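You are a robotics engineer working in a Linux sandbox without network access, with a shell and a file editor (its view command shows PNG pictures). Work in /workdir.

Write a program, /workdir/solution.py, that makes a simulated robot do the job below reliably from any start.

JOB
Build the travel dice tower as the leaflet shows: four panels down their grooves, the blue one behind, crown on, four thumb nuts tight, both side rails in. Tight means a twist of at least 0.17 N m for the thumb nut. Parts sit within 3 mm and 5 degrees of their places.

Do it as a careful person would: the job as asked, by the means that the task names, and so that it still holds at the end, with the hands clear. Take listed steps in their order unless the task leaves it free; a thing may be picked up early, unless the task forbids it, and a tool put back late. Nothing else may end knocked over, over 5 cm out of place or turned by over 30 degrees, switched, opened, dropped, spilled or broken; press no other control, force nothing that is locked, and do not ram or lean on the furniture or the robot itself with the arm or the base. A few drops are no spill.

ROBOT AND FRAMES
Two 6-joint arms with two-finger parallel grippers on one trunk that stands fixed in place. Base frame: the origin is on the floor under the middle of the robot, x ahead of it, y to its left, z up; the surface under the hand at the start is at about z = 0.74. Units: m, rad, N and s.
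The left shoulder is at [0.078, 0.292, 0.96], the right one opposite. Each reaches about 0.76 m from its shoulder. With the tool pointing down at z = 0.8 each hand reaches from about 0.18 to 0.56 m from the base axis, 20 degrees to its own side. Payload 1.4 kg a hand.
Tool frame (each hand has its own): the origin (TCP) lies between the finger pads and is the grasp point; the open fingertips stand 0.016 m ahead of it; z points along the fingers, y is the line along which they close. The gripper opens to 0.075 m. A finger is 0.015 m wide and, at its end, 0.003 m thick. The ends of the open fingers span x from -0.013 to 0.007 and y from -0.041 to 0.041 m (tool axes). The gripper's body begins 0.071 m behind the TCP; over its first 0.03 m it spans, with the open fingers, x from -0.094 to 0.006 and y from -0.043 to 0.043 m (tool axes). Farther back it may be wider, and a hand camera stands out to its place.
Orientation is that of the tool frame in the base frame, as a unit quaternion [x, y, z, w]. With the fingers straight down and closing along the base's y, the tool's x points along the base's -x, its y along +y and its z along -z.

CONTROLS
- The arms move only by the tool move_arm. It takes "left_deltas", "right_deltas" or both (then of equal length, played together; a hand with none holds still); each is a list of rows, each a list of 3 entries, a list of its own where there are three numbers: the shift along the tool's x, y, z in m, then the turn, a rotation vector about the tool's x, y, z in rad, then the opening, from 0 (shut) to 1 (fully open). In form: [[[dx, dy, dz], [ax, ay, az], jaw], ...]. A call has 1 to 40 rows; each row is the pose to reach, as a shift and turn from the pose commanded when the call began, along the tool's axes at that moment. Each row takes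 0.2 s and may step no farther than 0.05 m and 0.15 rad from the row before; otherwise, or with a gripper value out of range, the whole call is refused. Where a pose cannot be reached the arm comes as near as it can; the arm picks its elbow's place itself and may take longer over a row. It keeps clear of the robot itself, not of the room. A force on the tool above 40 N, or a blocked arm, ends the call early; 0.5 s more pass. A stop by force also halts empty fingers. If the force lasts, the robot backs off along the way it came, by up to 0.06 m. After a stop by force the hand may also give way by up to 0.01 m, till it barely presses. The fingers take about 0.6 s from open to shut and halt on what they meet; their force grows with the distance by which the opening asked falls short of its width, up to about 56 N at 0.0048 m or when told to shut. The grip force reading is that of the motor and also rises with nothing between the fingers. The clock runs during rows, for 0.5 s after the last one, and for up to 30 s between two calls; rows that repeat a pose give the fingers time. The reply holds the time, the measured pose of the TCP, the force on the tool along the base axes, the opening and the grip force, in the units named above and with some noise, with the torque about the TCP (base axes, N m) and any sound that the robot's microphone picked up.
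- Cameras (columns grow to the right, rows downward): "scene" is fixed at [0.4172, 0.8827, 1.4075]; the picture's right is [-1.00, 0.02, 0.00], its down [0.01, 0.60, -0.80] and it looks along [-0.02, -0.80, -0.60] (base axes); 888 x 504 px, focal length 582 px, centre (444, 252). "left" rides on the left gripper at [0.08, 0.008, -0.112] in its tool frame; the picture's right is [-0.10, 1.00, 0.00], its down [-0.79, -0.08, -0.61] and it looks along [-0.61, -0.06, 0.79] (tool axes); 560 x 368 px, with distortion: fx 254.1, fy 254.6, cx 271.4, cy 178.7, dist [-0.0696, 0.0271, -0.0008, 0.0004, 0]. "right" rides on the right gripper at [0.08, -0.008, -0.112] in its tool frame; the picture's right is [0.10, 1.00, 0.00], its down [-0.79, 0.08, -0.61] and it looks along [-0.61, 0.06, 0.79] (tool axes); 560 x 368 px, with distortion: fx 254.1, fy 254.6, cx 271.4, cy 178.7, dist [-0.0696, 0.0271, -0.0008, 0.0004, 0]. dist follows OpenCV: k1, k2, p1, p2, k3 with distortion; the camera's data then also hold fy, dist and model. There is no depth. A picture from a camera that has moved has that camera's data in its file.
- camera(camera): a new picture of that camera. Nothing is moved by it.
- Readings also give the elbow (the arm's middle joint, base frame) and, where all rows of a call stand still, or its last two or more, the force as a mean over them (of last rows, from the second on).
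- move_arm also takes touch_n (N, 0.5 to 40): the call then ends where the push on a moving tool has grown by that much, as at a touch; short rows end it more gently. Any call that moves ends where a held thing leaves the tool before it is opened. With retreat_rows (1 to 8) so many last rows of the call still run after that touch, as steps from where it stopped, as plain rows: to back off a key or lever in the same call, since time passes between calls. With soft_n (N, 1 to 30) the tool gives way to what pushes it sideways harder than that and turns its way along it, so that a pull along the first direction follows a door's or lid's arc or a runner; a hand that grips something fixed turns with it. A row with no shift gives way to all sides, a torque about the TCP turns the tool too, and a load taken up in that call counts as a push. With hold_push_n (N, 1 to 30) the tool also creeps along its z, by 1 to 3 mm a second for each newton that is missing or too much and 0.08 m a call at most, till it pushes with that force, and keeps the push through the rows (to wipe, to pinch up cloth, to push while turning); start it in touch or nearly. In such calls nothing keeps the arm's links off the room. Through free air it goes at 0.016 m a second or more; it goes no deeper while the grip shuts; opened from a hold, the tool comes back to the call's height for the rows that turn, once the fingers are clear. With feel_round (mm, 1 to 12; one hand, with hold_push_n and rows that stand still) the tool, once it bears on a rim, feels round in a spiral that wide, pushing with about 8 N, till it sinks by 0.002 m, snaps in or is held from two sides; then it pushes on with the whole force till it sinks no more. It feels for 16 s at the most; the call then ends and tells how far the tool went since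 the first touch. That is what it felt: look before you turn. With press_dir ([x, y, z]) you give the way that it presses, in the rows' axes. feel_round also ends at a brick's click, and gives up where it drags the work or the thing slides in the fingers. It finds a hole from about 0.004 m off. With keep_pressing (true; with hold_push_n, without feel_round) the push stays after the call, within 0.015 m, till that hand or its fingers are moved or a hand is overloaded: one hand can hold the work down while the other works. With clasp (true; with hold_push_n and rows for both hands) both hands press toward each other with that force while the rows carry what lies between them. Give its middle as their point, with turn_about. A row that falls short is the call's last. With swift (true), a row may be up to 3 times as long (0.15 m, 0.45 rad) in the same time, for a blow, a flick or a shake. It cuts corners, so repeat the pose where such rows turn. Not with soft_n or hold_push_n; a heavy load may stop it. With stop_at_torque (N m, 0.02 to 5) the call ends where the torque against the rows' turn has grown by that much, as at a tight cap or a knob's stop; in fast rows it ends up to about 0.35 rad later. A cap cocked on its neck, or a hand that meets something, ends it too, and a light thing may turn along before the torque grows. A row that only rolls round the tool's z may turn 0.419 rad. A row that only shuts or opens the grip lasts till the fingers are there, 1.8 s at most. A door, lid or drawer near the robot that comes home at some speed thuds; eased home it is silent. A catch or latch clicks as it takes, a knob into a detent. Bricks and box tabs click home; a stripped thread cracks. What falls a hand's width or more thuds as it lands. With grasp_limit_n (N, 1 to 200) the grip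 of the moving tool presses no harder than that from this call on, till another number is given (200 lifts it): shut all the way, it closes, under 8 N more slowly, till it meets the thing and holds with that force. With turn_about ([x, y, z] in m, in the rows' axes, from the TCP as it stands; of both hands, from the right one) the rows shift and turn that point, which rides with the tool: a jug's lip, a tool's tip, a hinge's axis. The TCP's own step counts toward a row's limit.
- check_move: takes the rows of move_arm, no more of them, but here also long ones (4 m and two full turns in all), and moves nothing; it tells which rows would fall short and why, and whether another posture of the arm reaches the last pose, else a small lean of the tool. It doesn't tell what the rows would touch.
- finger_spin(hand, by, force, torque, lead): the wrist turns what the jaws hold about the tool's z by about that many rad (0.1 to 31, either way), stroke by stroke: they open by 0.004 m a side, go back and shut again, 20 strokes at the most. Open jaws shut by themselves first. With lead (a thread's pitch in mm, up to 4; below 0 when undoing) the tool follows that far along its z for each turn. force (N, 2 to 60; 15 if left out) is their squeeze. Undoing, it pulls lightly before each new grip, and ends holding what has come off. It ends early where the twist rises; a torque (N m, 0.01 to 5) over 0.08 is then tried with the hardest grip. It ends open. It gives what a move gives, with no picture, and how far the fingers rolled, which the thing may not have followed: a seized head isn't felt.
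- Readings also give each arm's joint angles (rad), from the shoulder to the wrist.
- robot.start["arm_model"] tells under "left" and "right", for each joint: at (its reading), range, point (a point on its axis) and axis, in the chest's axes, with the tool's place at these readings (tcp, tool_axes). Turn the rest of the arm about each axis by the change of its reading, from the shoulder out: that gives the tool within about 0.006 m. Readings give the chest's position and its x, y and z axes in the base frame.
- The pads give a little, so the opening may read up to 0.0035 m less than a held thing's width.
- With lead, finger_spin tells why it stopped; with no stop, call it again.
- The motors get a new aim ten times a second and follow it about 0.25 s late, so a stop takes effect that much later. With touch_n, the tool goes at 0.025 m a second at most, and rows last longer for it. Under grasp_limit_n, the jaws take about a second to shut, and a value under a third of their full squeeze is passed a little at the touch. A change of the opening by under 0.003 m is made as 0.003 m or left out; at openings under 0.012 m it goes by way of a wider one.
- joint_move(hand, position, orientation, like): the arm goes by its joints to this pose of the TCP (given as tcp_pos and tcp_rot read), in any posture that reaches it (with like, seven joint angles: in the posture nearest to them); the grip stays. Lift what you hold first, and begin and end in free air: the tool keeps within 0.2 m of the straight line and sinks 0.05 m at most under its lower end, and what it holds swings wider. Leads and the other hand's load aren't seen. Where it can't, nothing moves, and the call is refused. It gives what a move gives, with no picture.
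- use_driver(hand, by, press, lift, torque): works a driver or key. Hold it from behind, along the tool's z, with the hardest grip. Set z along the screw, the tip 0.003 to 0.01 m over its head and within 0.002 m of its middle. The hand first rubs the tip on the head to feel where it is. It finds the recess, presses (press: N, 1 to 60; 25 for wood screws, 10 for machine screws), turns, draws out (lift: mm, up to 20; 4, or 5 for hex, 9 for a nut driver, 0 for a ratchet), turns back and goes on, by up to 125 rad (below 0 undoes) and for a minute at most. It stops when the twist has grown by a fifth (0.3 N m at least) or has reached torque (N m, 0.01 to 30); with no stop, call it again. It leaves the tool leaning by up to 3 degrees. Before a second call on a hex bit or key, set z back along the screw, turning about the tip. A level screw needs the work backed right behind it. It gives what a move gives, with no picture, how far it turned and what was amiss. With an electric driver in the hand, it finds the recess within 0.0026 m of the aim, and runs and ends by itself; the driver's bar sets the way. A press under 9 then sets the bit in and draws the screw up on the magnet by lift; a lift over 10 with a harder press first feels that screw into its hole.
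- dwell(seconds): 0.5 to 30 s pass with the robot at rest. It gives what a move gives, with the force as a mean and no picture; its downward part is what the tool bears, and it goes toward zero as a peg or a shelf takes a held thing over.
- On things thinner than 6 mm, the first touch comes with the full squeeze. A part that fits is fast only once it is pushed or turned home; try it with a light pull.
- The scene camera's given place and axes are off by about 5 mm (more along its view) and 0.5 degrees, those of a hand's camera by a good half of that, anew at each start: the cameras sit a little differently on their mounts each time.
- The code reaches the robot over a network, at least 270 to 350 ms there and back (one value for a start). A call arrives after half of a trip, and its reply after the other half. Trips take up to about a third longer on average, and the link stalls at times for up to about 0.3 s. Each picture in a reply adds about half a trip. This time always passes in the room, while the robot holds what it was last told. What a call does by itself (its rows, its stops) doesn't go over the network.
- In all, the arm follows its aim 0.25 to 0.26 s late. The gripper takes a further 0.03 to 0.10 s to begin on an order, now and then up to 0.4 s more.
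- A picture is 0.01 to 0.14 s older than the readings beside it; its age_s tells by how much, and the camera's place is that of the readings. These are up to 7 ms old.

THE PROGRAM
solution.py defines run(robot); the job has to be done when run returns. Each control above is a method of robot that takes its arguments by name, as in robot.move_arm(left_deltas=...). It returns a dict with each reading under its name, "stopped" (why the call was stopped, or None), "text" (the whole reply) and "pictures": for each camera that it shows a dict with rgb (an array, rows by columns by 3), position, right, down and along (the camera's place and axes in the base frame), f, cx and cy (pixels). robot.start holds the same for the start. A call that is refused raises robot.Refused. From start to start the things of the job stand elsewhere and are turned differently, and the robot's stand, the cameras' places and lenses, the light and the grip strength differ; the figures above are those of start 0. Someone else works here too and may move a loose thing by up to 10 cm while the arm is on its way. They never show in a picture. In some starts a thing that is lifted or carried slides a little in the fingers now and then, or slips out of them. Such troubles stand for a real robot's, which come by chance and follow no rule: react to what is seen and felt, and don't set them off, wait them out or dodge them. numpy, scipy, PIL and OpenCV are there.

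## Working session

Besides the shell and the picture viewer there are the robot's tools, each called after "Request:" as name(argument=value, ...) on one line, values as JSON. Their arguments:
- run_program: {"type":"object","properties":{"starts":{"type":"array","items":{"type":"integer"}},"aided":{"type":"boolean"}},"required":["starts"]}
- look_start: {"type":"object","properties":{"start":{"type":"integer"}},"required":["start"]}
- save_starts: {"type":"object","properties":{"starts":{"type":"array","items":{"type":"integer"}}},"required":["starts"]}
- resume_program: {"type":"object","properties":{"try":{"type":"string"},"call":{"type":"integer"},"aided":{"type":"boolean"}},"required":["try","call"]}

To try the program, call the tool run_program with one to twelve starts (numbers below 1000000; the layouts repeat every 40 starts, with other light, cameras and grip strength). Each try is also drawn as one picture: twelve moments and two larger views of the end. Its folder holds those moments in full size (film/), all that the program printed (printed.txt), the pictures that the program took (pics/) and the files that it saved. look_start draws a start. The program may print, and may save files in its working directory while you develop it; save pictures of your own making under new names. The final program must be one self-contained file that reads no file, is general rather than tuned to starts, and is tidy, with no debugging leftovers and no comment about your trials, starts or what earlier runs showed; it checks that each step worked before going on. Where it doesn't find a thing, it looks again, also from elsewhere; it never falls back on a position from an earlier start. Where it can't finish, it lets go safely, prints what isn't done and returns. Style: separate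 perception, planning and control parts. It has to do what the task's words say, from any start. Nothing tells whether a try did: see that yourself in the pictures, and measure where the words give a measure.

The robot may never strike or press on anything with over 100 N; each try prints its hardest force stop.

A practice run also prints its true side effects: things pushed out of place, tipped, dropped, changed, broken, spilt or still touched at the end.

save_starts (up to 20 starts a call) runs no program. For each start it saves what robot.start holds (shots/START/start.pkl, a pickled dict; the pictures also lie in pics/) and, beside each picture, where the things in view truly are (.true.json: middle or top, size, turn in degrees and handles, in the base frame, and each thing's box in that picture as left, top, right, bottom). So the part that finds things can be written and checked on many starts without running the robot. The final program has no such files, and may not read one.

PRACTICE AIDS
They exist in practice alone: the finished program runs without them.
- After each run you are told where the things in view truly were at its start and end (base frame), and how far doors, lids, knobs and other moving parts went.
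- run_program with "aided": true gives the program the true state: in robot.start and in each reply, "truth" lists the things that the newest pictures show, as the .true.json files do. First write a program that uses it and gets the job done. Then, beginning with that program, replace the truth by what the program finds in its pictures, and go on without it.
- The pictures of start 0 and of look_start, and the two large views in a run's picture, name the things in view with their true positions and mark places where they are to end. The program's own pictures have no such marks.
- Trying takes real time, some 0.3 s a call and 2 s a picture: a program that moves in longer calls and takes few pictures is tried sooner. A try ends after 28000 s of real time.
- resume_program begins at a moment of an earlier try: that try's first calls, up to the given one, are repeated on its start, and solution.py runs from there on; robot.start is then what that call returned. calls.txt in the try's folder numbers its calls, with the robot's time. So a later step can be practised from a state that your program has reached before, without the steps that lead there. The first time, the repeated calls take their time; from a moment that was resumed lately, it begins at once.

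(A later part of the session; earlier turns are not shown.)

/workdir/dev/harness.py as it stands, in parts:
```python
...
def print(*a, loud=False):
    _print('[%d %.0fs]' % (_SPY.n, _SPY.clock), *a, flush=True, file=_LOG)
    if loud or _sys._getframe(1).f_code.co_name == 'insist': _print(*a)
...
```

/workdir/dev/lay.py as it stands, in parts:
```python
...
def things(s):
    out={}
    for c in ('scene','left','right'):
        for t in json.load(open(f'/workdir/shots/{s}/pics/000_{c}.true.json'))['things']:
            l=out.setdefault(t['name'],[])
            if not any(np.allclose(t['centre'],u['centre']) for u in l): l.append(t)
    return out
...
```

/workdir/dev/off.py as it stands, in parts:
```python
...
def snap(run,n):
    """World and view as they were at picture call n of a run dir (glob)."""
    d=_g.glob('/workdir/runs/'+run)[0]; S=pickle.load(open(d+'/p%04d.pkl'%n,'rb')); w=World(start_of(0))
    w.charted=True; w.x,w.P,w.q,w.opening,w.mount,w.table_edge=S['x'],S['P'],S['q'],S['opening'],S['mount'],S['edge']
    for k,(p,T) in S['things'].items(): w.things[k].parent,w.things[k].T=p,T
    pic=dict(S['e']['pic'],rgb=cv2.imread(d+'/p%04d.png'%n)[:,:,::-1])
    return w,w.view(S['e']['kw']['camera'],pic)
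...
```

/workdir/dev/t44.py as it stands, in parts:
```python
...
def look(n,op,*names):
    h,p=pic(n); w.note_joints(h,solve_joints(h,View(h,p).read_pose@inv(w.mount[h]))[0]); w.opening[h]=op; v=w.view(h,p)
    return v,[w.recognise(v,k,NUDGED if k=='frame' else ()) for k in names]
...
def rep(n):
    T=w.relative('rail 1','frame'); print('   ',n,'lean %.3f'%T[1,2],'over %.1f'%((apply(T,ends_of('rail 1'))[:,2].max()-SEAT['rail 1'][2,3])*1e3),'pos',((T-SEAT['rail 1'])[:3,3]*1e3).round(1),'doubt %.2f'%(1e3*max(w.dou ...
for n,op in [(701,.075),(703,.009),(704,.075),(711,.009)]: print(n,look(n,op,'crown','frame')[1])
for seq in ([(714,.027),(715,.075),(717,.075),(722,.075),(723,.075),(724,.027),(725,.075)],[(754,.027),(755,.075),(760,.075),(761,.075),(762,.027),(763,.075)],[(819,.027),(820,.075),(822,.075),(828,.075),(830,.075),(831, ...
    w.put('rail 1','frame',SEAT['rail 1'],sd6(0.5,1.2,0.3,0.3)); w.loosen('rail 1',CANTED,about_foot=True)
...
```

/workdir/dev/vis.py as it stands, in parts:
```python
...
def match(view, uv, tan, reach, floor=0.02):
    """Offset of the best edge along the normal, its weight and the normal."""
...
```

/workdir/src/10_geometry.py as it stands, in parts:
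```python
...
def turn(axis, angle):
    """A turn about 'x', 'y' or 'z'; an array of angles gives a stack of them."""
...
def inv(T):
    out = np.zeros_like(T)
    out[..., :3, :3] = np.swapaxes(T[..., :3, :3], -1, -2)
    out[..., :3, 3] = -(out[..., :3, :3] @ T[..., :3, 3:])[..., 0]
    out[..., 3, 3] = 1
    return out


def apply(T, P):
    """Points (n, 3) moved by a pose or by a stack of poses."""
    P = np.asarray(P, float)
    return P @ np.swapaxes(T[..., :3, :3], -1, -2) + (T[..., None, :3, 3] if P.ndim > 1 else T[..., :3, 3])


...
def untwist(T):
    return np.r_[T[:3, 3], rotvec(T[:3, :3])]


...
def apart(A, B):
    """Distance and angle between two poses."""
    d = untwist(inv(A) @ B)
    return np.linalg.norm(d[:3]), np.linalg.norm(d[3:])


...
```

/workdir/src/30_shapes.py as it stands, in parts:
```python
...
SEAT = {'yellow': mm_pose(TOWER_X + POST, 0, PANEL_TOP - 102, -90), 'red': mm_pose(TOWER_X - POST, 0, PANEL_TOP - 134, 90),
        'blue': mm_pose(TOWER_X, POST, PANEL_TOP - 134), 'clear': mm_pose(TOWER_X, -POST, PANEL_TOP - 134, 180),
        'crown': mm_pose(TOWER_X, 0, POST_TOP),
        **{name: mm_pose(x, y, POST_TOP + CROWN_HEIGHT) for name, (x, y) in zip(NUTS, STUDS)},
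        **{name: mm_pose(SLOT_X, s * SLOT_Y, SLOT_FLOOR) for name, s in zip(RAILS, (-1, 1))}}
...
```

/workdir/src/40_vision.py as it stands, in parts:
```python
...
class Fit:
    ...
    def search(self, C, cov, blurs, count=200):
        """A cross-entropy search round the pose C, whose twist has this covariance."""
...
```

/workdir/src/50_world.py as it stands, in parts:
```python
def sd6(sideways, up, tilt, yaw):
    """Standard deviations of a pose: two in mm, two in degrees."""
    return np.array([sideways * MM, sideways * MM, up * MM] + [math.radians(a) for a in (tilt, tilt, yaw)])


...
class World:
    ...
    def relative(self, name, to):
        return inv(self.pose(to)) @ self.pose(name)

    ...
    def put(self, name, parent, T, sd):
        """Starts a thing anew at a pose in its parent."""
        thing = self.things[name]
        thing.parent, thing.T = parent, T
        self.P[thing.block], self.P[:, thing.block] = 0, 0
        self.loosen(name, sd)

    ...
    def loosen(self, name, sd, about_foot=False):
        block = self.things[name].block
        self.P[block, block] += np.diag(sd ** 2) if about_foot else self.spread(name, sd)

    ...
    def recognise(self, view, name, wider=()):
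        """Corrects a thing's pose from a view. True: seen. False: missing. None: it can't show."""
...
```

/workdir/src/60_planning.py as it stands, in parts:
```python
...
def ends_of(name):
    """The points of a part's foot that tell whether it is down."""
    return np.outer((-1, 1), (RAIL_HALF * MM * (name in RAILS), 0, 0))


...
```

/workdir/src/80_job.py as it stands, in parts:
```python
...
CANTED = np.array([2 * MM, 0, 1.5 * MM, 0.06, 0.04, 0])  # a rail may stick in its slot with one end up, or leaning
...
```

```bash
cd /workdir; python - <<'EOF'
s=open('dev/t44.py').read()
s=s[:s.index("for seq in")]+'''
WIDE=np.maximum(CANTED,0.7*np.abs([4e-3,0,6e-3,0.04,0.05,0]))
for seq in ([(715,.075),(717,.075),(722,.075),(723,.075),(727,.075)],[(760,.075),(761,.075),(763,.075),(765,.075)],[(822,.075),(828,.075),(830,.075),(834,.075)]):
    w.put('rail 1','frame',SEAT['rail 1'],sd6(0.5,1.2,0.3,0.3)); w.loosen('rail 1',WIDE,about_foot=True)
    for n,op in seq:
        v,ok=look(n,op,'crown','frame','rail 1'); print(v.hand,ok[-1],end=''); rep(n)
    print()
for run in ('034_start205','034_start215'):
    import re
    lines=open('runs/'+run+'/log.txt').read().split('\\n')
    i=[k for k,l in enumerate(lines) if 'does not go home' in l or re.search('fit the rail.*: ',l)][0]; name=re.search(r'rail \\d',lines[i])[0]; print(lines[i][:100])
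    pics=[]
    for l in lines[i+1:]:
        if 'gripped' in l: break
        m=re.match(r'\\[(\\d+) .*see . ',l)
        if m and int(m[1]) not in pics: pics.append(int(m[1]))
    for n in pics:
        w,v=snap(run,n); w.recognise(v,'crown'); w.recognise(v,'frame')
        seemed=w.things[name].T if w.things[name].parent=='frame' else SEAT[name]
        seat=min((SEAT[name],SEAT[name]@turn('z',math.pi)),key=lambda T:apart(T,seemed)[1])
        w.put(name,'frame',seat,sd6(0.5,1.2,0.3,0.3)); w.loosen(name,np.maximum(CANTED,0.7*np.abs(untwist(inv(seat)@seemed))),about_foot=True)
        ok=w.recognise(v,name); T=w.relative(name,'frame')
        print('  ',n,v.hand,ok,'seemed lean %.2f'%seemed[1,2],'-> lean %.2f over %.1f'%(T[1,2],(apply(T,ends_of(name))[:,2].max()-SEAT[name][2,3])*1e3))
'''
open('dev/t48.py','w').write(s)
EOF
python dev/t48.py
```

```text
True
True
701 [True, False]
703 [None, True]
704 [True, True]
711 [None, True]
left None    715 lean 0.000 over 0.0 pos [-0. -0.  0.] doubt 4.78
left None    717 lean 0.000 over 0.0 pos [-0. -0.  0.] doubt 4.78
left None    722 lean 0.000 over 0.0 pos [-0. -0.  0.] doubt 4.78
left None    723 lean 0.000 over 0.0 pos [-0. -0.  0.] doubt 4.78
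right True    727 lean 0.004 over 2.5 pos [3.8 0.3 2.2] doubt 2.52

left True    760 lean -0.015 over 4.8 pos [-2.8  0.4  2.5] doubt 2.93
left True    761 lean -0.017 over 5.6 pos [-3.3  0.4  2.9] doubt 2.74
left True    763 lean -0.019 over 5.9 pos [-3.5  0.4  3.2] doubt 2.63
right True    765 lean -0.018 over 6.6 pos [-3.8  0.4  3.7] doubt 0.58

left True    822 lean 0.048 over 2.9 pos [-3.7 -0.   0.3] doubt 1.81
left True    828 lean 0.047 over 3.1 pos [-3.7 -0.2  0.4] doubt 1.70
left True    830 lean 0.037 over 4.6 pos [-4.  -0.5  1.8] doubt 1.10
right True    834 lean 0.036 over 6.2 pos [-4.5 -0.6  2.4] doubt 0.64

[732 1697s] fit the rail 2: the rail 2 does not go home
   735 right True seemed lean 0.01 -> lean 0.06 over 2.6
   737 right False seemed lean 0.01 -> lean -0.00 over -0.0
   739 right True seemed lean 0.01 -> lean -0.24 over 2.3
   741 right True seemed lean 0.00 -> lean 0.01 over 1.7
   743 right True seemed lean 0.00 -> lean 0.20 over -2.8
   744 left True seemed lean 0.01 -> lean -0.13 over 3.3
   745 right True seemed lean 0.01 -> lean 0.20 over -2.8
   747 right True seemed lean 0.01 -> lean -0.26 over 3.5
   749 right True seemed lean 0.01 -> lean -0.20 over 1.3
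   751 right True seemed lean 0.01 -> lean -0.17 over -0.2
   753 right True seemed lean 0.01 -> lean 0.02 over 1.1
[609 1410s] fit the rail 1: the rail 1 does not go home
   615 right True seemed lean -0.00 -> lean 0.00 over 4.3
   617 right True seemed lean -0.00 -> lean 0.02 over 6.1
   618 left True seemed lean 0.01 -> lean 0.08 over 4.6
   619 right True seemed lean 0.01 -> lean 0.02 over 6.1
   621 right True seemed lean 0.01 -> lean 0.03 over 8.2
```

```bash
cd /workdir && ls src bak && wc -l src/*.py && grep -n "measure_afresh" -r src
```

```text
bak:
solution_035.py
src_022
src_023
src_024
src_026
src_027
src_028
src_030
src_031b
src_033
src_034
src_034b
src_035

src:
10_geometry.py
20_arm.py
30_shapes.py
40_vision.py
50_world.py
60_planning.py
70_control.py
80_job.py
   129 src/10_geometry.py
   112 src/20_arm.py
   268 src/30_shapes.py
   238 src/40_vision.py
   428 src/50_world.py
   594 src/60_planning.py
   142 src/70_control.py
   769 src/80_job.py
  2680 total
src/80_job.py:375:            (self.measure_afresh if name in RAILS else self.press_home)(name)
src/80_job.py:385:    def measure_afresh(self, name):
```

```bash
cd /workdir && diff -r bak/src_035 src
```

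```text
diff -r bak/src_035/30_shapes.py src/30_shapes.py
176c176
<                           ('wood', posts, 0.05)])
---
>                           ('brown', posts, 0.05)])
diff -r bak/src_035/60_planning.py src/60_planning.py
145c145,151
< def choose_view(world, hand, groups, distances, unlike=(), partner=(), steep=1.0):
---
> def squareness(T, eye):
>     """How squarely a flat part at the pose T is seen from a point: 0 edge-on, 1 face-on."""
>     way = apply(inv(T), eye)
>     return abs(way[1]) / np.linalg.norm(way)
> 
> 
> def choose_view(world, hand, groups, distances, unlike=(), partner=(), steep=1.0, facing=None):
148c154,155
<     `unlike` holds earlier places of a camera, which the new one should differ from.
---
>     `unlike` holds earlier places of a camera, which the new one should differ from; `facing` names a flat part
>     that should not be seen edge-on.
162a170,171
>         if facing:
>             score += 0.5 * math.log(np.clip(squareness(world.pose(facing), eye), 0.1, 0.55))
diff -r bak/src_035/80_job.py src/80_job.py
61c61
<     def inspect(self, hand, name, also=(), before=(), unlike=(), wider=NUDGED, tries=3):
---
>     def inspect(self, hand, name, also=(), before=(), unlike=(), wider=NUDGED, tries=3, **wishes):
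65c65
<             eyes.append(self.face(hand, [marks_of(self.world, name)], (0.17 + 0.6 * size, 0.22 + size), eyes))
---
>             eyes.append(self.face(hand, [marks_of(self.world, name)], (0.17 + 0.6 * size, 0.22 + size), eyes, **wishes))
296,297c296,299
<             eyes.append(self.face(OTHER[hand], groups, near, eyes, partner=q, steep=steep))
<             if self.watch(hand, way) < bearable * MM:
---
>             facing = name if name in PANELS and eyes else None
>             eyes.append(self.face(OTHER[hand], groups, near, eyes, partner=q, steep=steep, facing=facing))
>             edge_on = name in PANELS and not facing and squareness(world.pose(name), eyes[0]) < 0.35
>             if self.watch(hand, way) < bearable * MM and not edge_on:
371,382c373,377
<         """Sees that a part is in its seat; a panel or the crown is pressed home if it has stuck."""
<         stuck = self.has_stuck(name)
<         if stuck and name not in RAILS:
<             try:
<                 self.press_home(name)
<             except Trouble:
<                 if self.world.things[name].parent == 'frame':  # it wasn't there, so it may be down after all
<                     self.note_home(name, self.world.things[name].T, 1.2)
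<                 raise
<             stuck = self.has_stuck(name)
<         if stuck:
<             raise Trouble(f'the {name} does not go home')
---
>         """Sees that a part is in its seat; if it seems stuck, a rail is measured afresh and another part pressed home."""
>         if self.has_stuck(name):
>             (self.measure_afresh if name in RAILS else self.press_home)(name)
>             if self.has_stuck(name):
>                 raise Trouble(f'the {name} does not go home')
389a385,395
>     def measure_afresh(self, name):
>         """Looks at a rail from beside, with doubt enough for both its seat and the pose that it seemed to have."""
>         world, eyes = self.world, []
>         seemed = world.things[name].T
>         seat = min((SEAT[name], SEAT[name] @ turn('z', math.pi)), key=lambda T: apart(T, seemed)[1])
>         world.put(name, 'frame', seat, sd6(0.5, 1.2, 0.3, 0.3))
>         world.loosen(name, np.maximum(CANTED, 0.7 * np.abs(untwist(inv(seat) @ seemed))), about_foot=True)
>         for _ in range(2):
>             self.inspect('right', name, before=['frame'], unlike=eyes, wider=(), tries=2, steep=0.3, facing=name)
>             eyes.append(world.camera('right')[0][:3, 3])
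> 
395,397c401,407
<         if plan is None:
<             raise Trouble(f'the {name} is out of reach')
<         self.take(hand, name, plan[0])
---
>         try:
>             if plan is None:
>                 raise Trouble(f'the {name} is out of reach')
>             self.take(hand, name, plan[0])
>         except Trouble:
>             self.note_home(name, world.things[name].T, 1.2)  # it wasn't there, so it may be down after all
>             raise
438c448
<                 return abs(at[1]) < 3.5 and self.lower_home(hand, way, PANEL_HALF)
---
>                 return abs(at[1]) < 4 and self.lower_home(hand, way, PANEL_HALF)
714,715c724,725
<     def steps(self):
<         """Each step's title, the thing that it handles, and its action."""
---
>     def stages(self):
>         """Lists of steps that do not depend on each other; a step is a title, the thing that it handles, and an action."""
718,720c728,731
<         return [('learn the cameras', None, self.learn_cameras), ('find the kit', None, self.survey),
<                 ('set the frame', 'frame', self.place_frame), *each('fit', self.fit_part, PANELS + ('crown',) + NUTS),
<                 *each('tighten', self.screw_down, NUTS), *each('fit', self.fit_part, RAILS)]
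---
>         in_order = [('learn the cameras', None, self.learn_cameras), ('find the kit', None, self.survey),
>                     ('set the frame', 'frame', self.place_frame), *each('fit', self.fit_part, PANELS + ('crown',))]
>         return [[step] for step in in_order] + [each('fit', self.fit_part, NUTS), each('tighten', self.screw_down, NUTS),
>                                                 each('fit', self.fit_part, RAILS)]
746,751c757,769
<     builder = Builder(robot)
<     left_over = list(itertools.dropwhile(lambda step: builder.insist(*step), builder.steps()))
<     titles = [title for title, _, _ in left_over]
<     if not builder.insist('clear the hands', None, builder.clear_hands):
<         titles.append('clear the hands')
<     print('Not done: ' + ', '.join(titles) if titles else 'The dice tower is built.')
---
>     builder, not_done = Builder(robot), []
>     clear = 'clear the hands', None, builder.clear_hands
>     for stage in builder.stages():
>         if not_done:
>             not_done += [title for title, _, _ in stage]
>             continue
>         for step in stage:
>             if not builder.insist(*step):
>                 not_done.append(step[0])
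>                 builder.insist(*clear)
>     if not builder.insist(*clear):
>         not_done.append(clear[0])
>     print('Not done: ' + ', '.join(not_done) if not_done else 'The dice tower is built.')
```

```bash
cd /workdir && sed -n 1,420p src/80_job.py
```

```text
# ======================================================================
# The job
# ======================================================================

JOLT = sd6(0.8, 0, 0, 0.4)
NUDGED = (sd6(3, 0.1, 0.05, 1.5),)
SHOVED = NUDGED + (sd6(12, 0.1, 0.05, 6),)
SLID = {'panel': (sd_in_pads(3, 3, give=False), sd_in_pads(8, 9, give=False)), 'nut': (sd_in_pads(3, 0.7),)}
SLID.update(dict.fromkeys(('frame', 'crown', 'rail'), (sd_in_pads(3, 3), sd_in_pads(8, 9))))
CANTED = np.array([2 * MM, 0, 1.5 * MM, 0.06, 0.04, 0])  # a rail may stick in its slot with one end up, or leaning
LIGHT_GRIP = 18
TWIST_AIMS = (0.34, 0.32, 0.3, 0.28)  # N m as read, friction included; less if the fingers keep slipping


class Builder:
    """The steps of the job and the skills that they share."""

    def __init__(self, robot):
        self.world = World(robot.start)
        self.arms = Arms(robot, self.world)
        self.start_pictures = robot.start['pictures']

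    # -- looking

    def look(self, hand, *names, wider=NUDGED):
        """Takes a picture and corrects the poses of these things; tells for each whether it was seen."""
        world = self.world
        view, seen = world.view(hand, self.arms.picture(hand)), []
        for name in names:
            by_crown = name == 'frame' and world.things['crown'].parent == 'frame' and world.recognise(view, 'crown', wider)
            if world.root(name):
                leeway = SLID[kind_of(name)] if name in PANELS or world.root(name) == hand else ()
            else:
                leeway = () if by_crown or name != 'frame' and world.base(name) == 'frame' else wider
            seen.append(world.recognise(view, name, leeway) or by_crown or False)
        return seen

    def face(self, hand, groups, distances, unlike=(), **wishes):
        """Takes a hand to where its camera sees these groups of points."""
        for attempt in range(2):
            for q in choose_view(self.world, hand, groups, distances, unlike, **wishes):
                if np.array_equal(q, self.world.q[hand]) or self.arms.travel(hand, q, jaw=OPENING):
                    return self.world.camera(hand)[0][:3, 3]
            if attempt or self.holding(OTHER[hand]):
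                raise Trouble(f'the {hand} hand finds no place to look from')
            self.arms.park(OTHER[hand])

    def holding(self, hand):
        return next((name for name in self.world.known() if self.world.things[name].parent == hand), None)

    def eye_at(self, point):
        """The free hand that is nearer to a point."""
        return max(SIDE, key=lambda hand: (not self.holding(hand), SIDE[hand] * point[1]))

    def eye_for(self, name):
        world = self.world
        return self.eye_at((world.pose(name) if name in world.known() else world.things[name].last_seen)[:3, 3])

    def inspect(self, hand, name, also=(), before=(), unlike=(), wider=NUDGED, tries=3, **wishes):
        """Looks at a thing from one place after another, until it is seen."""
        eyes, size = list(unlike), self.world.things[name].shape.radius
        for _ in range(tries):
            eyes.append(self.face(hand, [marks_of(self.world, name)], (0.17 + 0.6 * size, 0.22 + size), eyes, **wishes))
            if self.look(hand, *before, name, *also, wider=wider)[len(before)]:
                return True
        return False

    def confirm(self, name, holder):
        """Whether a thing is seen where it is supposed to be, from each of two sides."""
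        hand = self.eye_for(name)
        return (self.inspect(hand, name, before=[holder], wider=(), tries=2) and
                self.inspect(hand, name, before=[holder], unlike=[self.world.camera(hand)[0][:3, 3]], wider=(), tries=2))

    def find(self, hand, name, centre, reach):
        """Searches the table round a point for the frame, the stand or the tray."""
        world, eyes, thing = self.world, [], self.world.things[name]
        near_yaw, shape = None if thing.last_seen is None else yaw_of(thing.last_seen), None
        if name == 'stand':
            shape = stand_shape([panel for panel in world.on('stand') if panel != 'clear'])
        elif name == 'frame':
            shape = frame_shape(b for part in world.on('frame') if part != 'clear'
                                for b in world.things[part].shape.placed(world.things[part].T))
        for attempt in range(7):
            spot = np.array(centre) + world.rng.uniform(-0.08, 0.08, 2) * (attempt > 0)
            eyes.append(self.face(hand, [disc(spot, 0.15, TABLE + 0.03)], (0.33, 0.45), eyes[-2:]))
            view = world.view(hand, self.arms.picture(hand))
            for seen in world.scan(view, name, centre, reach, shape, near_yaw=near_yaw if attempt < 4 else None)[:1]:
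                if seen.merit() > 0.52:
                    world.adopt(hand, name, seen)
                    if self.inspect(hand, name, unlike=eyes[-1:], wider=SHOVED, tries=2):
                        return
                    world.forget(name, remember=False)
        raise Trouble(f'the {name} was not found')

    # -- the first look round

    def learn_cameras(self):
        for hand in SIDE:
            picture = self.start_pictures[hand]
            for _ in range(4):
                if self.world.learn_mount(hand, picture):
                    break
                self.arms.slide(hand, shift(0, 0.03 * SIDE[hand], 0) @ self.world.pose(hand) @ turn('z', 0.2))
                picture = self.arms.picture(hand)
            self.world.view(hand, picture)

    def survey(self):
        world = self.world
        if 'tray' not in world.known():
            self.find('right', 'tray', (0.44, -0.28), 0.2)
        if 'stand' not in world.known():
            self.find('left', 'stand', (0.41, 0.3), 0.2)
        self.arms.park('right')
        middle = (world.pose('stand')[:2, 3] + world.pose('tray')[:2, 3]) / 2
        if 'frame' not in world.known():
            self.find('left', 'frame', middle, 0.2)
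        world.charted = True
        self.arms.park('left')
        if not self.inspect('right', 'frame', also=['tray', 'stand'], wider=SHOVED):
            world.forget('frame')
            raise Trouble('the frame is not where it was seen')
        self.find_fittings()
        self.arms.park('right')
        front = min(apply(world.pose(name), world.things[name].shape.corners)[:, 0].min() for name in ('stand', 'tray'))
        strip = lattice(front - span(0, 0.13, 5), middle[1] + span(-0.1, 0.1, 5), [TABLE + MM])
        eyes = []
        while len(eyes) < 3 and (not eyes or world.table_edge > max(front - 0.07, 0.22)):
            eyes.append(self.face('left', [strip], (0.26, 0.34), eyes))
            self.look('left', 'frame', 'stand', 'tray')
            world.find_table_edge(world.latest['left'], front, middle[1])

    def find_fittings(self):
        """Searches the tray, and round where they were last, for the missing crown, nuts and rails."""
        world, eyes = self.world, []
        leads = {kind: [] for kind in (('crown',), NUTS, RAILS)}
        spots, unseen = places_to_search(world)
        near = np.linalg.norm(spots[:, None] - spots, axis=2) < 0.11
        for _ in range(18):
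            if set(FITTINGS) <= set(world.known()):
                return
            unseen[world.solid(FITTINGS).distance(spots - (0, 0, 6 * MM)) < 0] = 0
            best = (near @ unseen + 0.01 * world.rng.random(len(spots))).argmax()
            hand, wanted = self.eye_at(spots[best]), near[best] & (unseen >= np.median(unseen[near[best]]))
            eyes.append(self.face(hand, [spots[wanted]], (0.22, 0.32), eyes[-2:]))
            self.look(hand, 'tray', 'frame')
            for kind, poses in leads.items():
                world.spot_fittings(world.latest[hand], kind, spots[best], 0.16, poses)
            unseen[world.in_sight(hand, spots) & (np.linalg.norm(spots - spots[best], axis=1) < 0.16)] *= 0.45
            unseen[wanted] *= 0.8
        raise Trouble('not found: ' + ', '.join(name for name in FITTINGS if name not in world.known()))

    # -- taking and letting go

    def stand_off(self, hand, T, room=None):
        """Joint readings a little back from a tool pose; with `room`, where that has space for them."""
        poses = np.array([shift(0, 0, up) @ T @ shift(0, 0, -back) for up, back in
                          [(0.012, 0.045), (0.005, 0.04), (0.03, 0.02), (0.042, 0.0), (0.0, 0.03)]])
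        q, slack = self.world.joints_for(hand, within_reach(hand, poses, self.world.joints_for))
        return q[np.minimum(np.minimum(slack, room.gaps(q) if room else 1), SPARE_REACH / 2).argmax()]

    def reach_for(self, hand, name, grip):
        """Looks at a thing from just above and goes down round it with open fingers."""
        world, arms = self.world, self.arms
        planned, holder = world.pose(name), world.things[name].parent
        arms.go(hand, self.stand_off(hand, planned @ grip, Room(world, hand, opening=OPENING, partner=False)), jaw=OPENING)
        seen = self.look(hand, *([holder] if holder else ['tray'] * (name in FITTINGS)), name)
        if not (seen[-1] or holder and seen[0]) or apart(planned, world.pose(name))[0] > 0.012:
            raise Trouble(f'the {name} is not where it was')
        T = world.pose(name) @ grip
        arms.slide(hand, T @ shift(0, 0, -0.03), jaw=width_of(name, grip) + MARGIN[kind_of(name)])
        arms.sync(hand)
        arms.slide(hand, T @ shift(0, 0, -0.01), step=7 * MM)
        arms.settle(hand, T, within=1.2 * MM)

    def feels(self, hand, name):
        """Whether the fingers stand as far apart as this thing is wide."""
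        return -3.5 * MM < self.world.opening[hand] - width_of(name, self.world.relative(hand, name)) < 2.5 * MM

    def take(self, hand, name, grip):
        world = self.world
        self.reach_for(hand, name, grip)
        self.arms.grip(hand, 0)
        if not self.feels(hand, name):
            self.let_go(hand)
            raise Trouble(f'the fingers missed the {name}')
        world.things[name].taken_from = world.things[name].parent, world.things[name].T
        world.put(name, hand, self.between_pads(world.relative(name, hand), grip), sd_in_pads(1.5, 1.2))

    def lift(self, hand, name):
        self.arms.slide(hand, shift(0, 0, 0.035) @ self.arms.target(hand), step=6 * MM)
        self.arms.sync(hand)
        self.look(hand, name)

    @staticmethod
    def between_pads(held, grip):
        """A thing's pose in the tool, squared up and centred as the pads make it."""
        off = untwist(held @ grip)
        return twist(off * [1, 0, 1, 0, 1, 0]) @ inv(grip)

    def let_go(self, hand, by=RELEASE):
        """Opens the fingers a little and draws the hand back."""
        world, arms = self.world, self.arms
        arms.grip(hand, min(world.opening[hand] + by, OPENING))
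        arms.slide(hand, world.chain(hand, self.stand_off(hand, arms.target(hand)))[6])

    # -- the frame

    def place_frame(self):
        """Carries the empty frame to where both hands reach it."""
        world = self.world
        goal = choose_frame_place(world)
        for _ in range(8):
            distance, angle = apart(world.pose('frame'), goal)
            if distance < 7 * MM and angle < 0.06:
                return
            way = frame_way(world, goal)
            hand, grip, count = choose_frame_grip(world, way)
            if hand is None:
                raise Trouble('the frame is out of reach')
            self.arms.park(OTHER[hand])
            self.take(hand, 'frame', grip)
            self.carry_frame(hand, way[:count])
            if not self.inspect(hand, 'frame', also=['stand', 'tray'], wider=SHOVED):
                raise Trouble('the frame is not where it was put')
        raise Trouble('the frame does not get to its place')

    def carry_frame(self, hand, way):
        world, arms = self.world, self.arms
        grip, unloaded = inv(world.things['frame'].T), arms.lag[hand]
        raised = shift(0, 0, 9 * MM) @ arms.target(hand)
        for _ in range(4):
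            arms.slide(hand, raised, step=4 * MM)
            arms.sync(hand)
        arms.follow(hand, shift(0, 0, 9 * MM) @ way @ grip)
        arms.sync(hand)
        arms.slide(hand, shift(0, 0, 5 * MM) @ way[-1] @ grip, step=3 * MM)
        arms.lag[hand] = unloaded
        arms.slide(hand, way[-1] @ grip, step=3 * MM)
        self.leave_frame(hand)
        self.let_go(hand)

    def leave_frame(self, hand):
        """Lowers the frame onto the table, unless it stands there already."""
        world, T = self.world, self.world.pose('frame')
        standing = flat(T[0, 3], T[1, 3], TABLE, yaw_of(T))
        if T[2, 3] > TABLE + 3 * MM and self.feels(hand, 'frame'):
            self.arms.slide(hand, standing @ inv(world.things['frame'].T), step=3 * MM)
        world.put('frame', None, standing, sd6(3, 0.2, 0.05, 1.5))

    # -- parts on their way to the frame

    def fetch(self, hand, name, seat):
        """Takes and lifts a part, unless the hand has it already, and tells its way into its seat."""
        world, frame = self.world, self.world.pose('frame')[None]
        if self.holding(hand) != name:
            plan = rate_plans(world, hand, name, seat, frame)[1][0]
            if plan is None:
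                raise Trouble(f'the {name} is out of reach')
            self.take(hand, name, plan[0])
            self.lift(hand, name)
        return rate_plans(world, hand, name, seat, frame, inv(world.relative(name, hand)))[1][0][1]

    def tool_for(self, hand, name, T):
        """The tool's pose that gives a held part this pose in the frame."""
        return self.world.pose('frame') @ T @ inv(self.world.relative(name, hand))

    def watch(self, hand, way):
        """Measures a held part against the frame with both cameras; tells how much doubt (m) is left."""
        world, name = self.world, way.name
        seen = np.array([self.look(eye, 'frame', name) for eye in (hand, OTHER[hand])], bool)
        doubt = max(world.doubt(name, 'frame', (s * way.half * MM, 0, 0)) for s in (-1, 1))
        return doubt if seen.any(0).all() else math.inf

    def take_aim(self, hand, way):
        """Measures a held part once more, right over its seat."""
        if all(self.watch(hand, way) > 2 * MM for _ in range(2)):
            raise Trouble(f'the {way.name} is not seen well enough over its seat')

    def has_entered(self, hand, way):
        """Whether a part that has gone down is in its seat, and not beside that of a frame that has given way."""
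        seen = [self.look(OTHER[hand], 'frame')[0], self.look(hand, 'frame', way.name)[0]]
        off = apply(inv(way.seat) @ self.world.relative(way.name, 'frame'), np.outer((-1, 1), (way.half * MM, 0, 0)))
        return any(seen) and np.abs(off[:, 1]).max() < 6 * MM and (way.name not in RAILS or off[:, 2].max() < 4 * MM)

    def present(self, hand, way):
        """Brings a held part near its seat, and the other hand to where it sees both."""
        world, name, eyes = self.world, way.name, []
        q = world.joints_for(hand, np.array([self.tool_for(hand, name, T) for T in way.passes()]))[0]
        self.arms.go(hand, q[1])
        mouth = apply(world.pose('frame') @ way.seat, (0, 0, way.depth * MM))
        for bearable in (1.05, 1.2, 1.6):
            groups = [marks_of(world, 'frame', mouth), marks_of(world, name, mouth)]
            near, steep = ((0.11, 0.19), 0.0) if name in NUTS else ((0.17, 0.25), 0.3)
            facing = name if name in PANELS and eyes else None
            eyes.append(self.face(OTHER[hand], groups, near, eyes, partner=q, steep=steep, facing=facing))
            edge_on = name in PANELS and not facing and squareness(world.pose(name), eyes[0]) < 0.35
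            if self.watch(hand, way) < bearable * MM and not edge_on:
                return self.arms.sync(hand)
        raise Trouble(f'the {name} cannot be seen well enough over the frame')

    def steer(self, hand, way, *rows):
        """Takes a held part through rows of Entry values; tells where it has got to."""
        self.arms.follow(hand, [self.tool_for(hand, way.name, way.pose(*row)) for row in rows])
        return way.values(self.world.relative(way.name, 'frame'))

    def poise(self, hand, way, values, within=1.2 * MM):
        self.arms.settle(hand, self.tool_for(hand, way.name, way.pose(*values)), way.half * MM * 2, within, 5 * MM)

    def deliver(self, hand, name, seat, insert, holder='frame'):
        """Puts a part in a seat by the given skill, which tells whether it went in."""
        world, way, done = self.world, self.fetch(hand, name, seat), False
        self.present(hand, way)
        try:
            down = insert(hand, way)
            world.loosen('frame', JOLT)
            done = down and (name in NUTS or self.has_entered(hand, way))
        finally:
            if not done and self.feels(hand, name):
                world.loosen(name, SLID[kind_of(name)][0])
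                self.withdraw(hand, way)
        if not done:
            raise Trouble(f'the {name} did not go in')
        T = way.seat @ shift(0, 0, NUT_TRAVEL * MM * (insert == self.insert_nut))
        drop = max((world.relative(name, 'frame') - T)[2, 3] / MM, 0)
        world.put(name, holder, world.relative('frame', holder) @ T, sd6(0.5, 1.2 + 0.5 * drop, 0.3, 0.3))
        if name in RAILS:
            world.loosen(name, CANTED, about_foot=True)
        self.let_go(hand, RELEASE * (1 + (name in RAILS)))

    def fit_part(self, name):
        """Takes a part to its seat with the hand that reaches best; a nut may change hands on the crown."""
        world, seat = self.world, SEAT[name]
        if world.things[name].parent != 'frame' or name in RAILS and self.has_stuck(name):
            if world.things[name].parent is None and (name in PANELS or name in RAILS and world.pose(name)[2, 2] < 0.97):
                self.take_up_fallen(name)
            hand = world.root(name)
            if not hand:
                if name in NUTS:
                    self.stand_up(name)
                hand, rating = choose_hand(world, name, seat)
                if name in NUTS and rating < 0.02 and world.pose(name)[2, 3] < TABLE + 0.1:
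                    self.deliver(choose_hand(world, name, NUT_REST)[0], name, NUT_REST, self.set_down, 'crown')
                    hand = choose_hand(world, name, seat)[0]
            self.deliver(hand, name, seat, getattr(self, 'insert_' + kind_of(name)))
        self.check_seated(name)

    def withdraw(self, hand, way):
        height = way.values(self.world.relative(way.name, 'frame'))[2]
        self.arms.slide(hand, shift(0, 0, (12 - min(height, 0)) * MM) @ self.world.pose(hand), step=5 * MM)
        self.arms.sync(hand)

    def has_stuck(self, name):
        """Looks at a part that has been let go, and tells whether it has stuck on its way down."""
        world, eyes = self.world, []
        seen = any([self.look(eye, 'frame', name, wider=())[1] for eye in ('right', 'left')])
        for bearable in (1, 1.3) if name in RAILS else (2,):
            if not seen or max(world.doubt(name, 'frame', end) for end in ends_of(name)) > bearable * MM:
                seen |= self.inspect(self.eye_for(name), name, before=['frame'], unlike=eyes, wider=())
                eyes.append(world.camera(self.eye_for(name))[0][:3, 3])
        if not seen or self.over_seat(name) < -2.5:
            world.forget(name)
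            raise Trouble(f'the {name} is not seen in its place')
        leans = abs(world.relative(name, 'frame')[1, 2]) > 0.1
        return leans or self.over_seat(name) > {'panel': 4, 'crown': 2, 'rail': 3.2, 'nut': math.inf}[kind_of(name)]

    def over_seat(self, name):
        """How far (mm) a part is above its seat, at its higher end."""
        return (apply(self.world.relative(name, 'frame'), ends_of(name))[:, 2].max() - SEAT[name][2, 3]) / MM

    def check_seated(self, name):
        """Sees that a part is in its seat; if it seems stuck, a rail is measured afresh and another part pressed home."""
        if self.has_stuck(name):
            (self.measure_afresh if name in RAILS else self.press_home)(name)
            if self.has_stuck(name):
                raise Trouble(f'the {name} does not go home')
        if name in PANELS:
            self.note_home(name, self.world.things[name].T, 0.4)

    def note_home(self, name, T, doubt):
        """Takes a part that had the pose T in the frame to have sunk into its seat."""
        self.world.put(name, 'frame', shift(0, 0, (SEAT[name] - T)[2, 3]) @ T, sd6(0.5, doubt, 0.3, 0.3))

    def measure_afresh(self, name):
        """Looks at a rail from beside, with doubt enough for both its seat and the pose that it seemed to have."""
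        world, eyes = self.world, []
        seemed = world.things[name].T
        seat = min((SEAT[name], SEAT[name] @ turn('z', math.pi)), key=lambda T: apart(T, seemed)[1])
        world.put(name, 'frame', seat, sd6(0.5, 1.2, 0.3, 0.3))
        world.loosen(name, np.maximum(CANTED, 0.7 * np.abs(untwist(inv(seat) @ seemed))), about_foot=True)
        for _ in range(2):
            self.inspect('right', name, before=['frame'], unlike=eyes, wider=(), tries=2, steep=0.3, facing=name)
            eyes.append(world.camera('right')[0][:3, 3])

    def press_home(self, name):
        """Takes hold of a part that has stuck and works it down."""
        world = self.world
        hand = choose_hand(world, name, SEAT[name])[0]
        plan = rate_plans(world, hand, name, SEAT[name], world.pose('frame')[None])[1][0]
        try:
            if plan is None:
                raise Trouble(f'the {name} is out of reach')
            self.take(hand, name, plan[0])
        except Trouble:
            self.note_home(name, world.things[name].T, 1.2)  # it wasn't there, so it may be down after all
            raise
        T = world.things[name].taken_from[1]
        self.arms.follow(hand, [self.tool_for(hand, name, shift(0, 0, (SEAT[name][2, 3] - T[2, 3] - 8 * MM) * k / 16) @ T
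                                              @ turn('y', 0.02 * math.sin(k * math.pi / 2))) for k in range(1, 17)])
        self.note_home(name, T, 1.2)
        self.let_go(hand)

    def lower_home(self, hand, way, reach):
        """Lets a part that has entered down into its seat, as far as the fingers have room."""
        short = shortfall(self.world, way, inv(self.world.relative(way.name, hand)))
        goal, height = (short or -5) - way.depth, way.values(self.world.relative(way.name, 'frame'))[2]
        while height > short + 3 - way.depth:
            at = self.steer(hand, way, *[(reach, 0, h) for h in np.arange(max(goal, height - 32), height, 5)[::-1]])
            if abs(at[0] - reach) > 10 or abs(at[1]) > 8:
```

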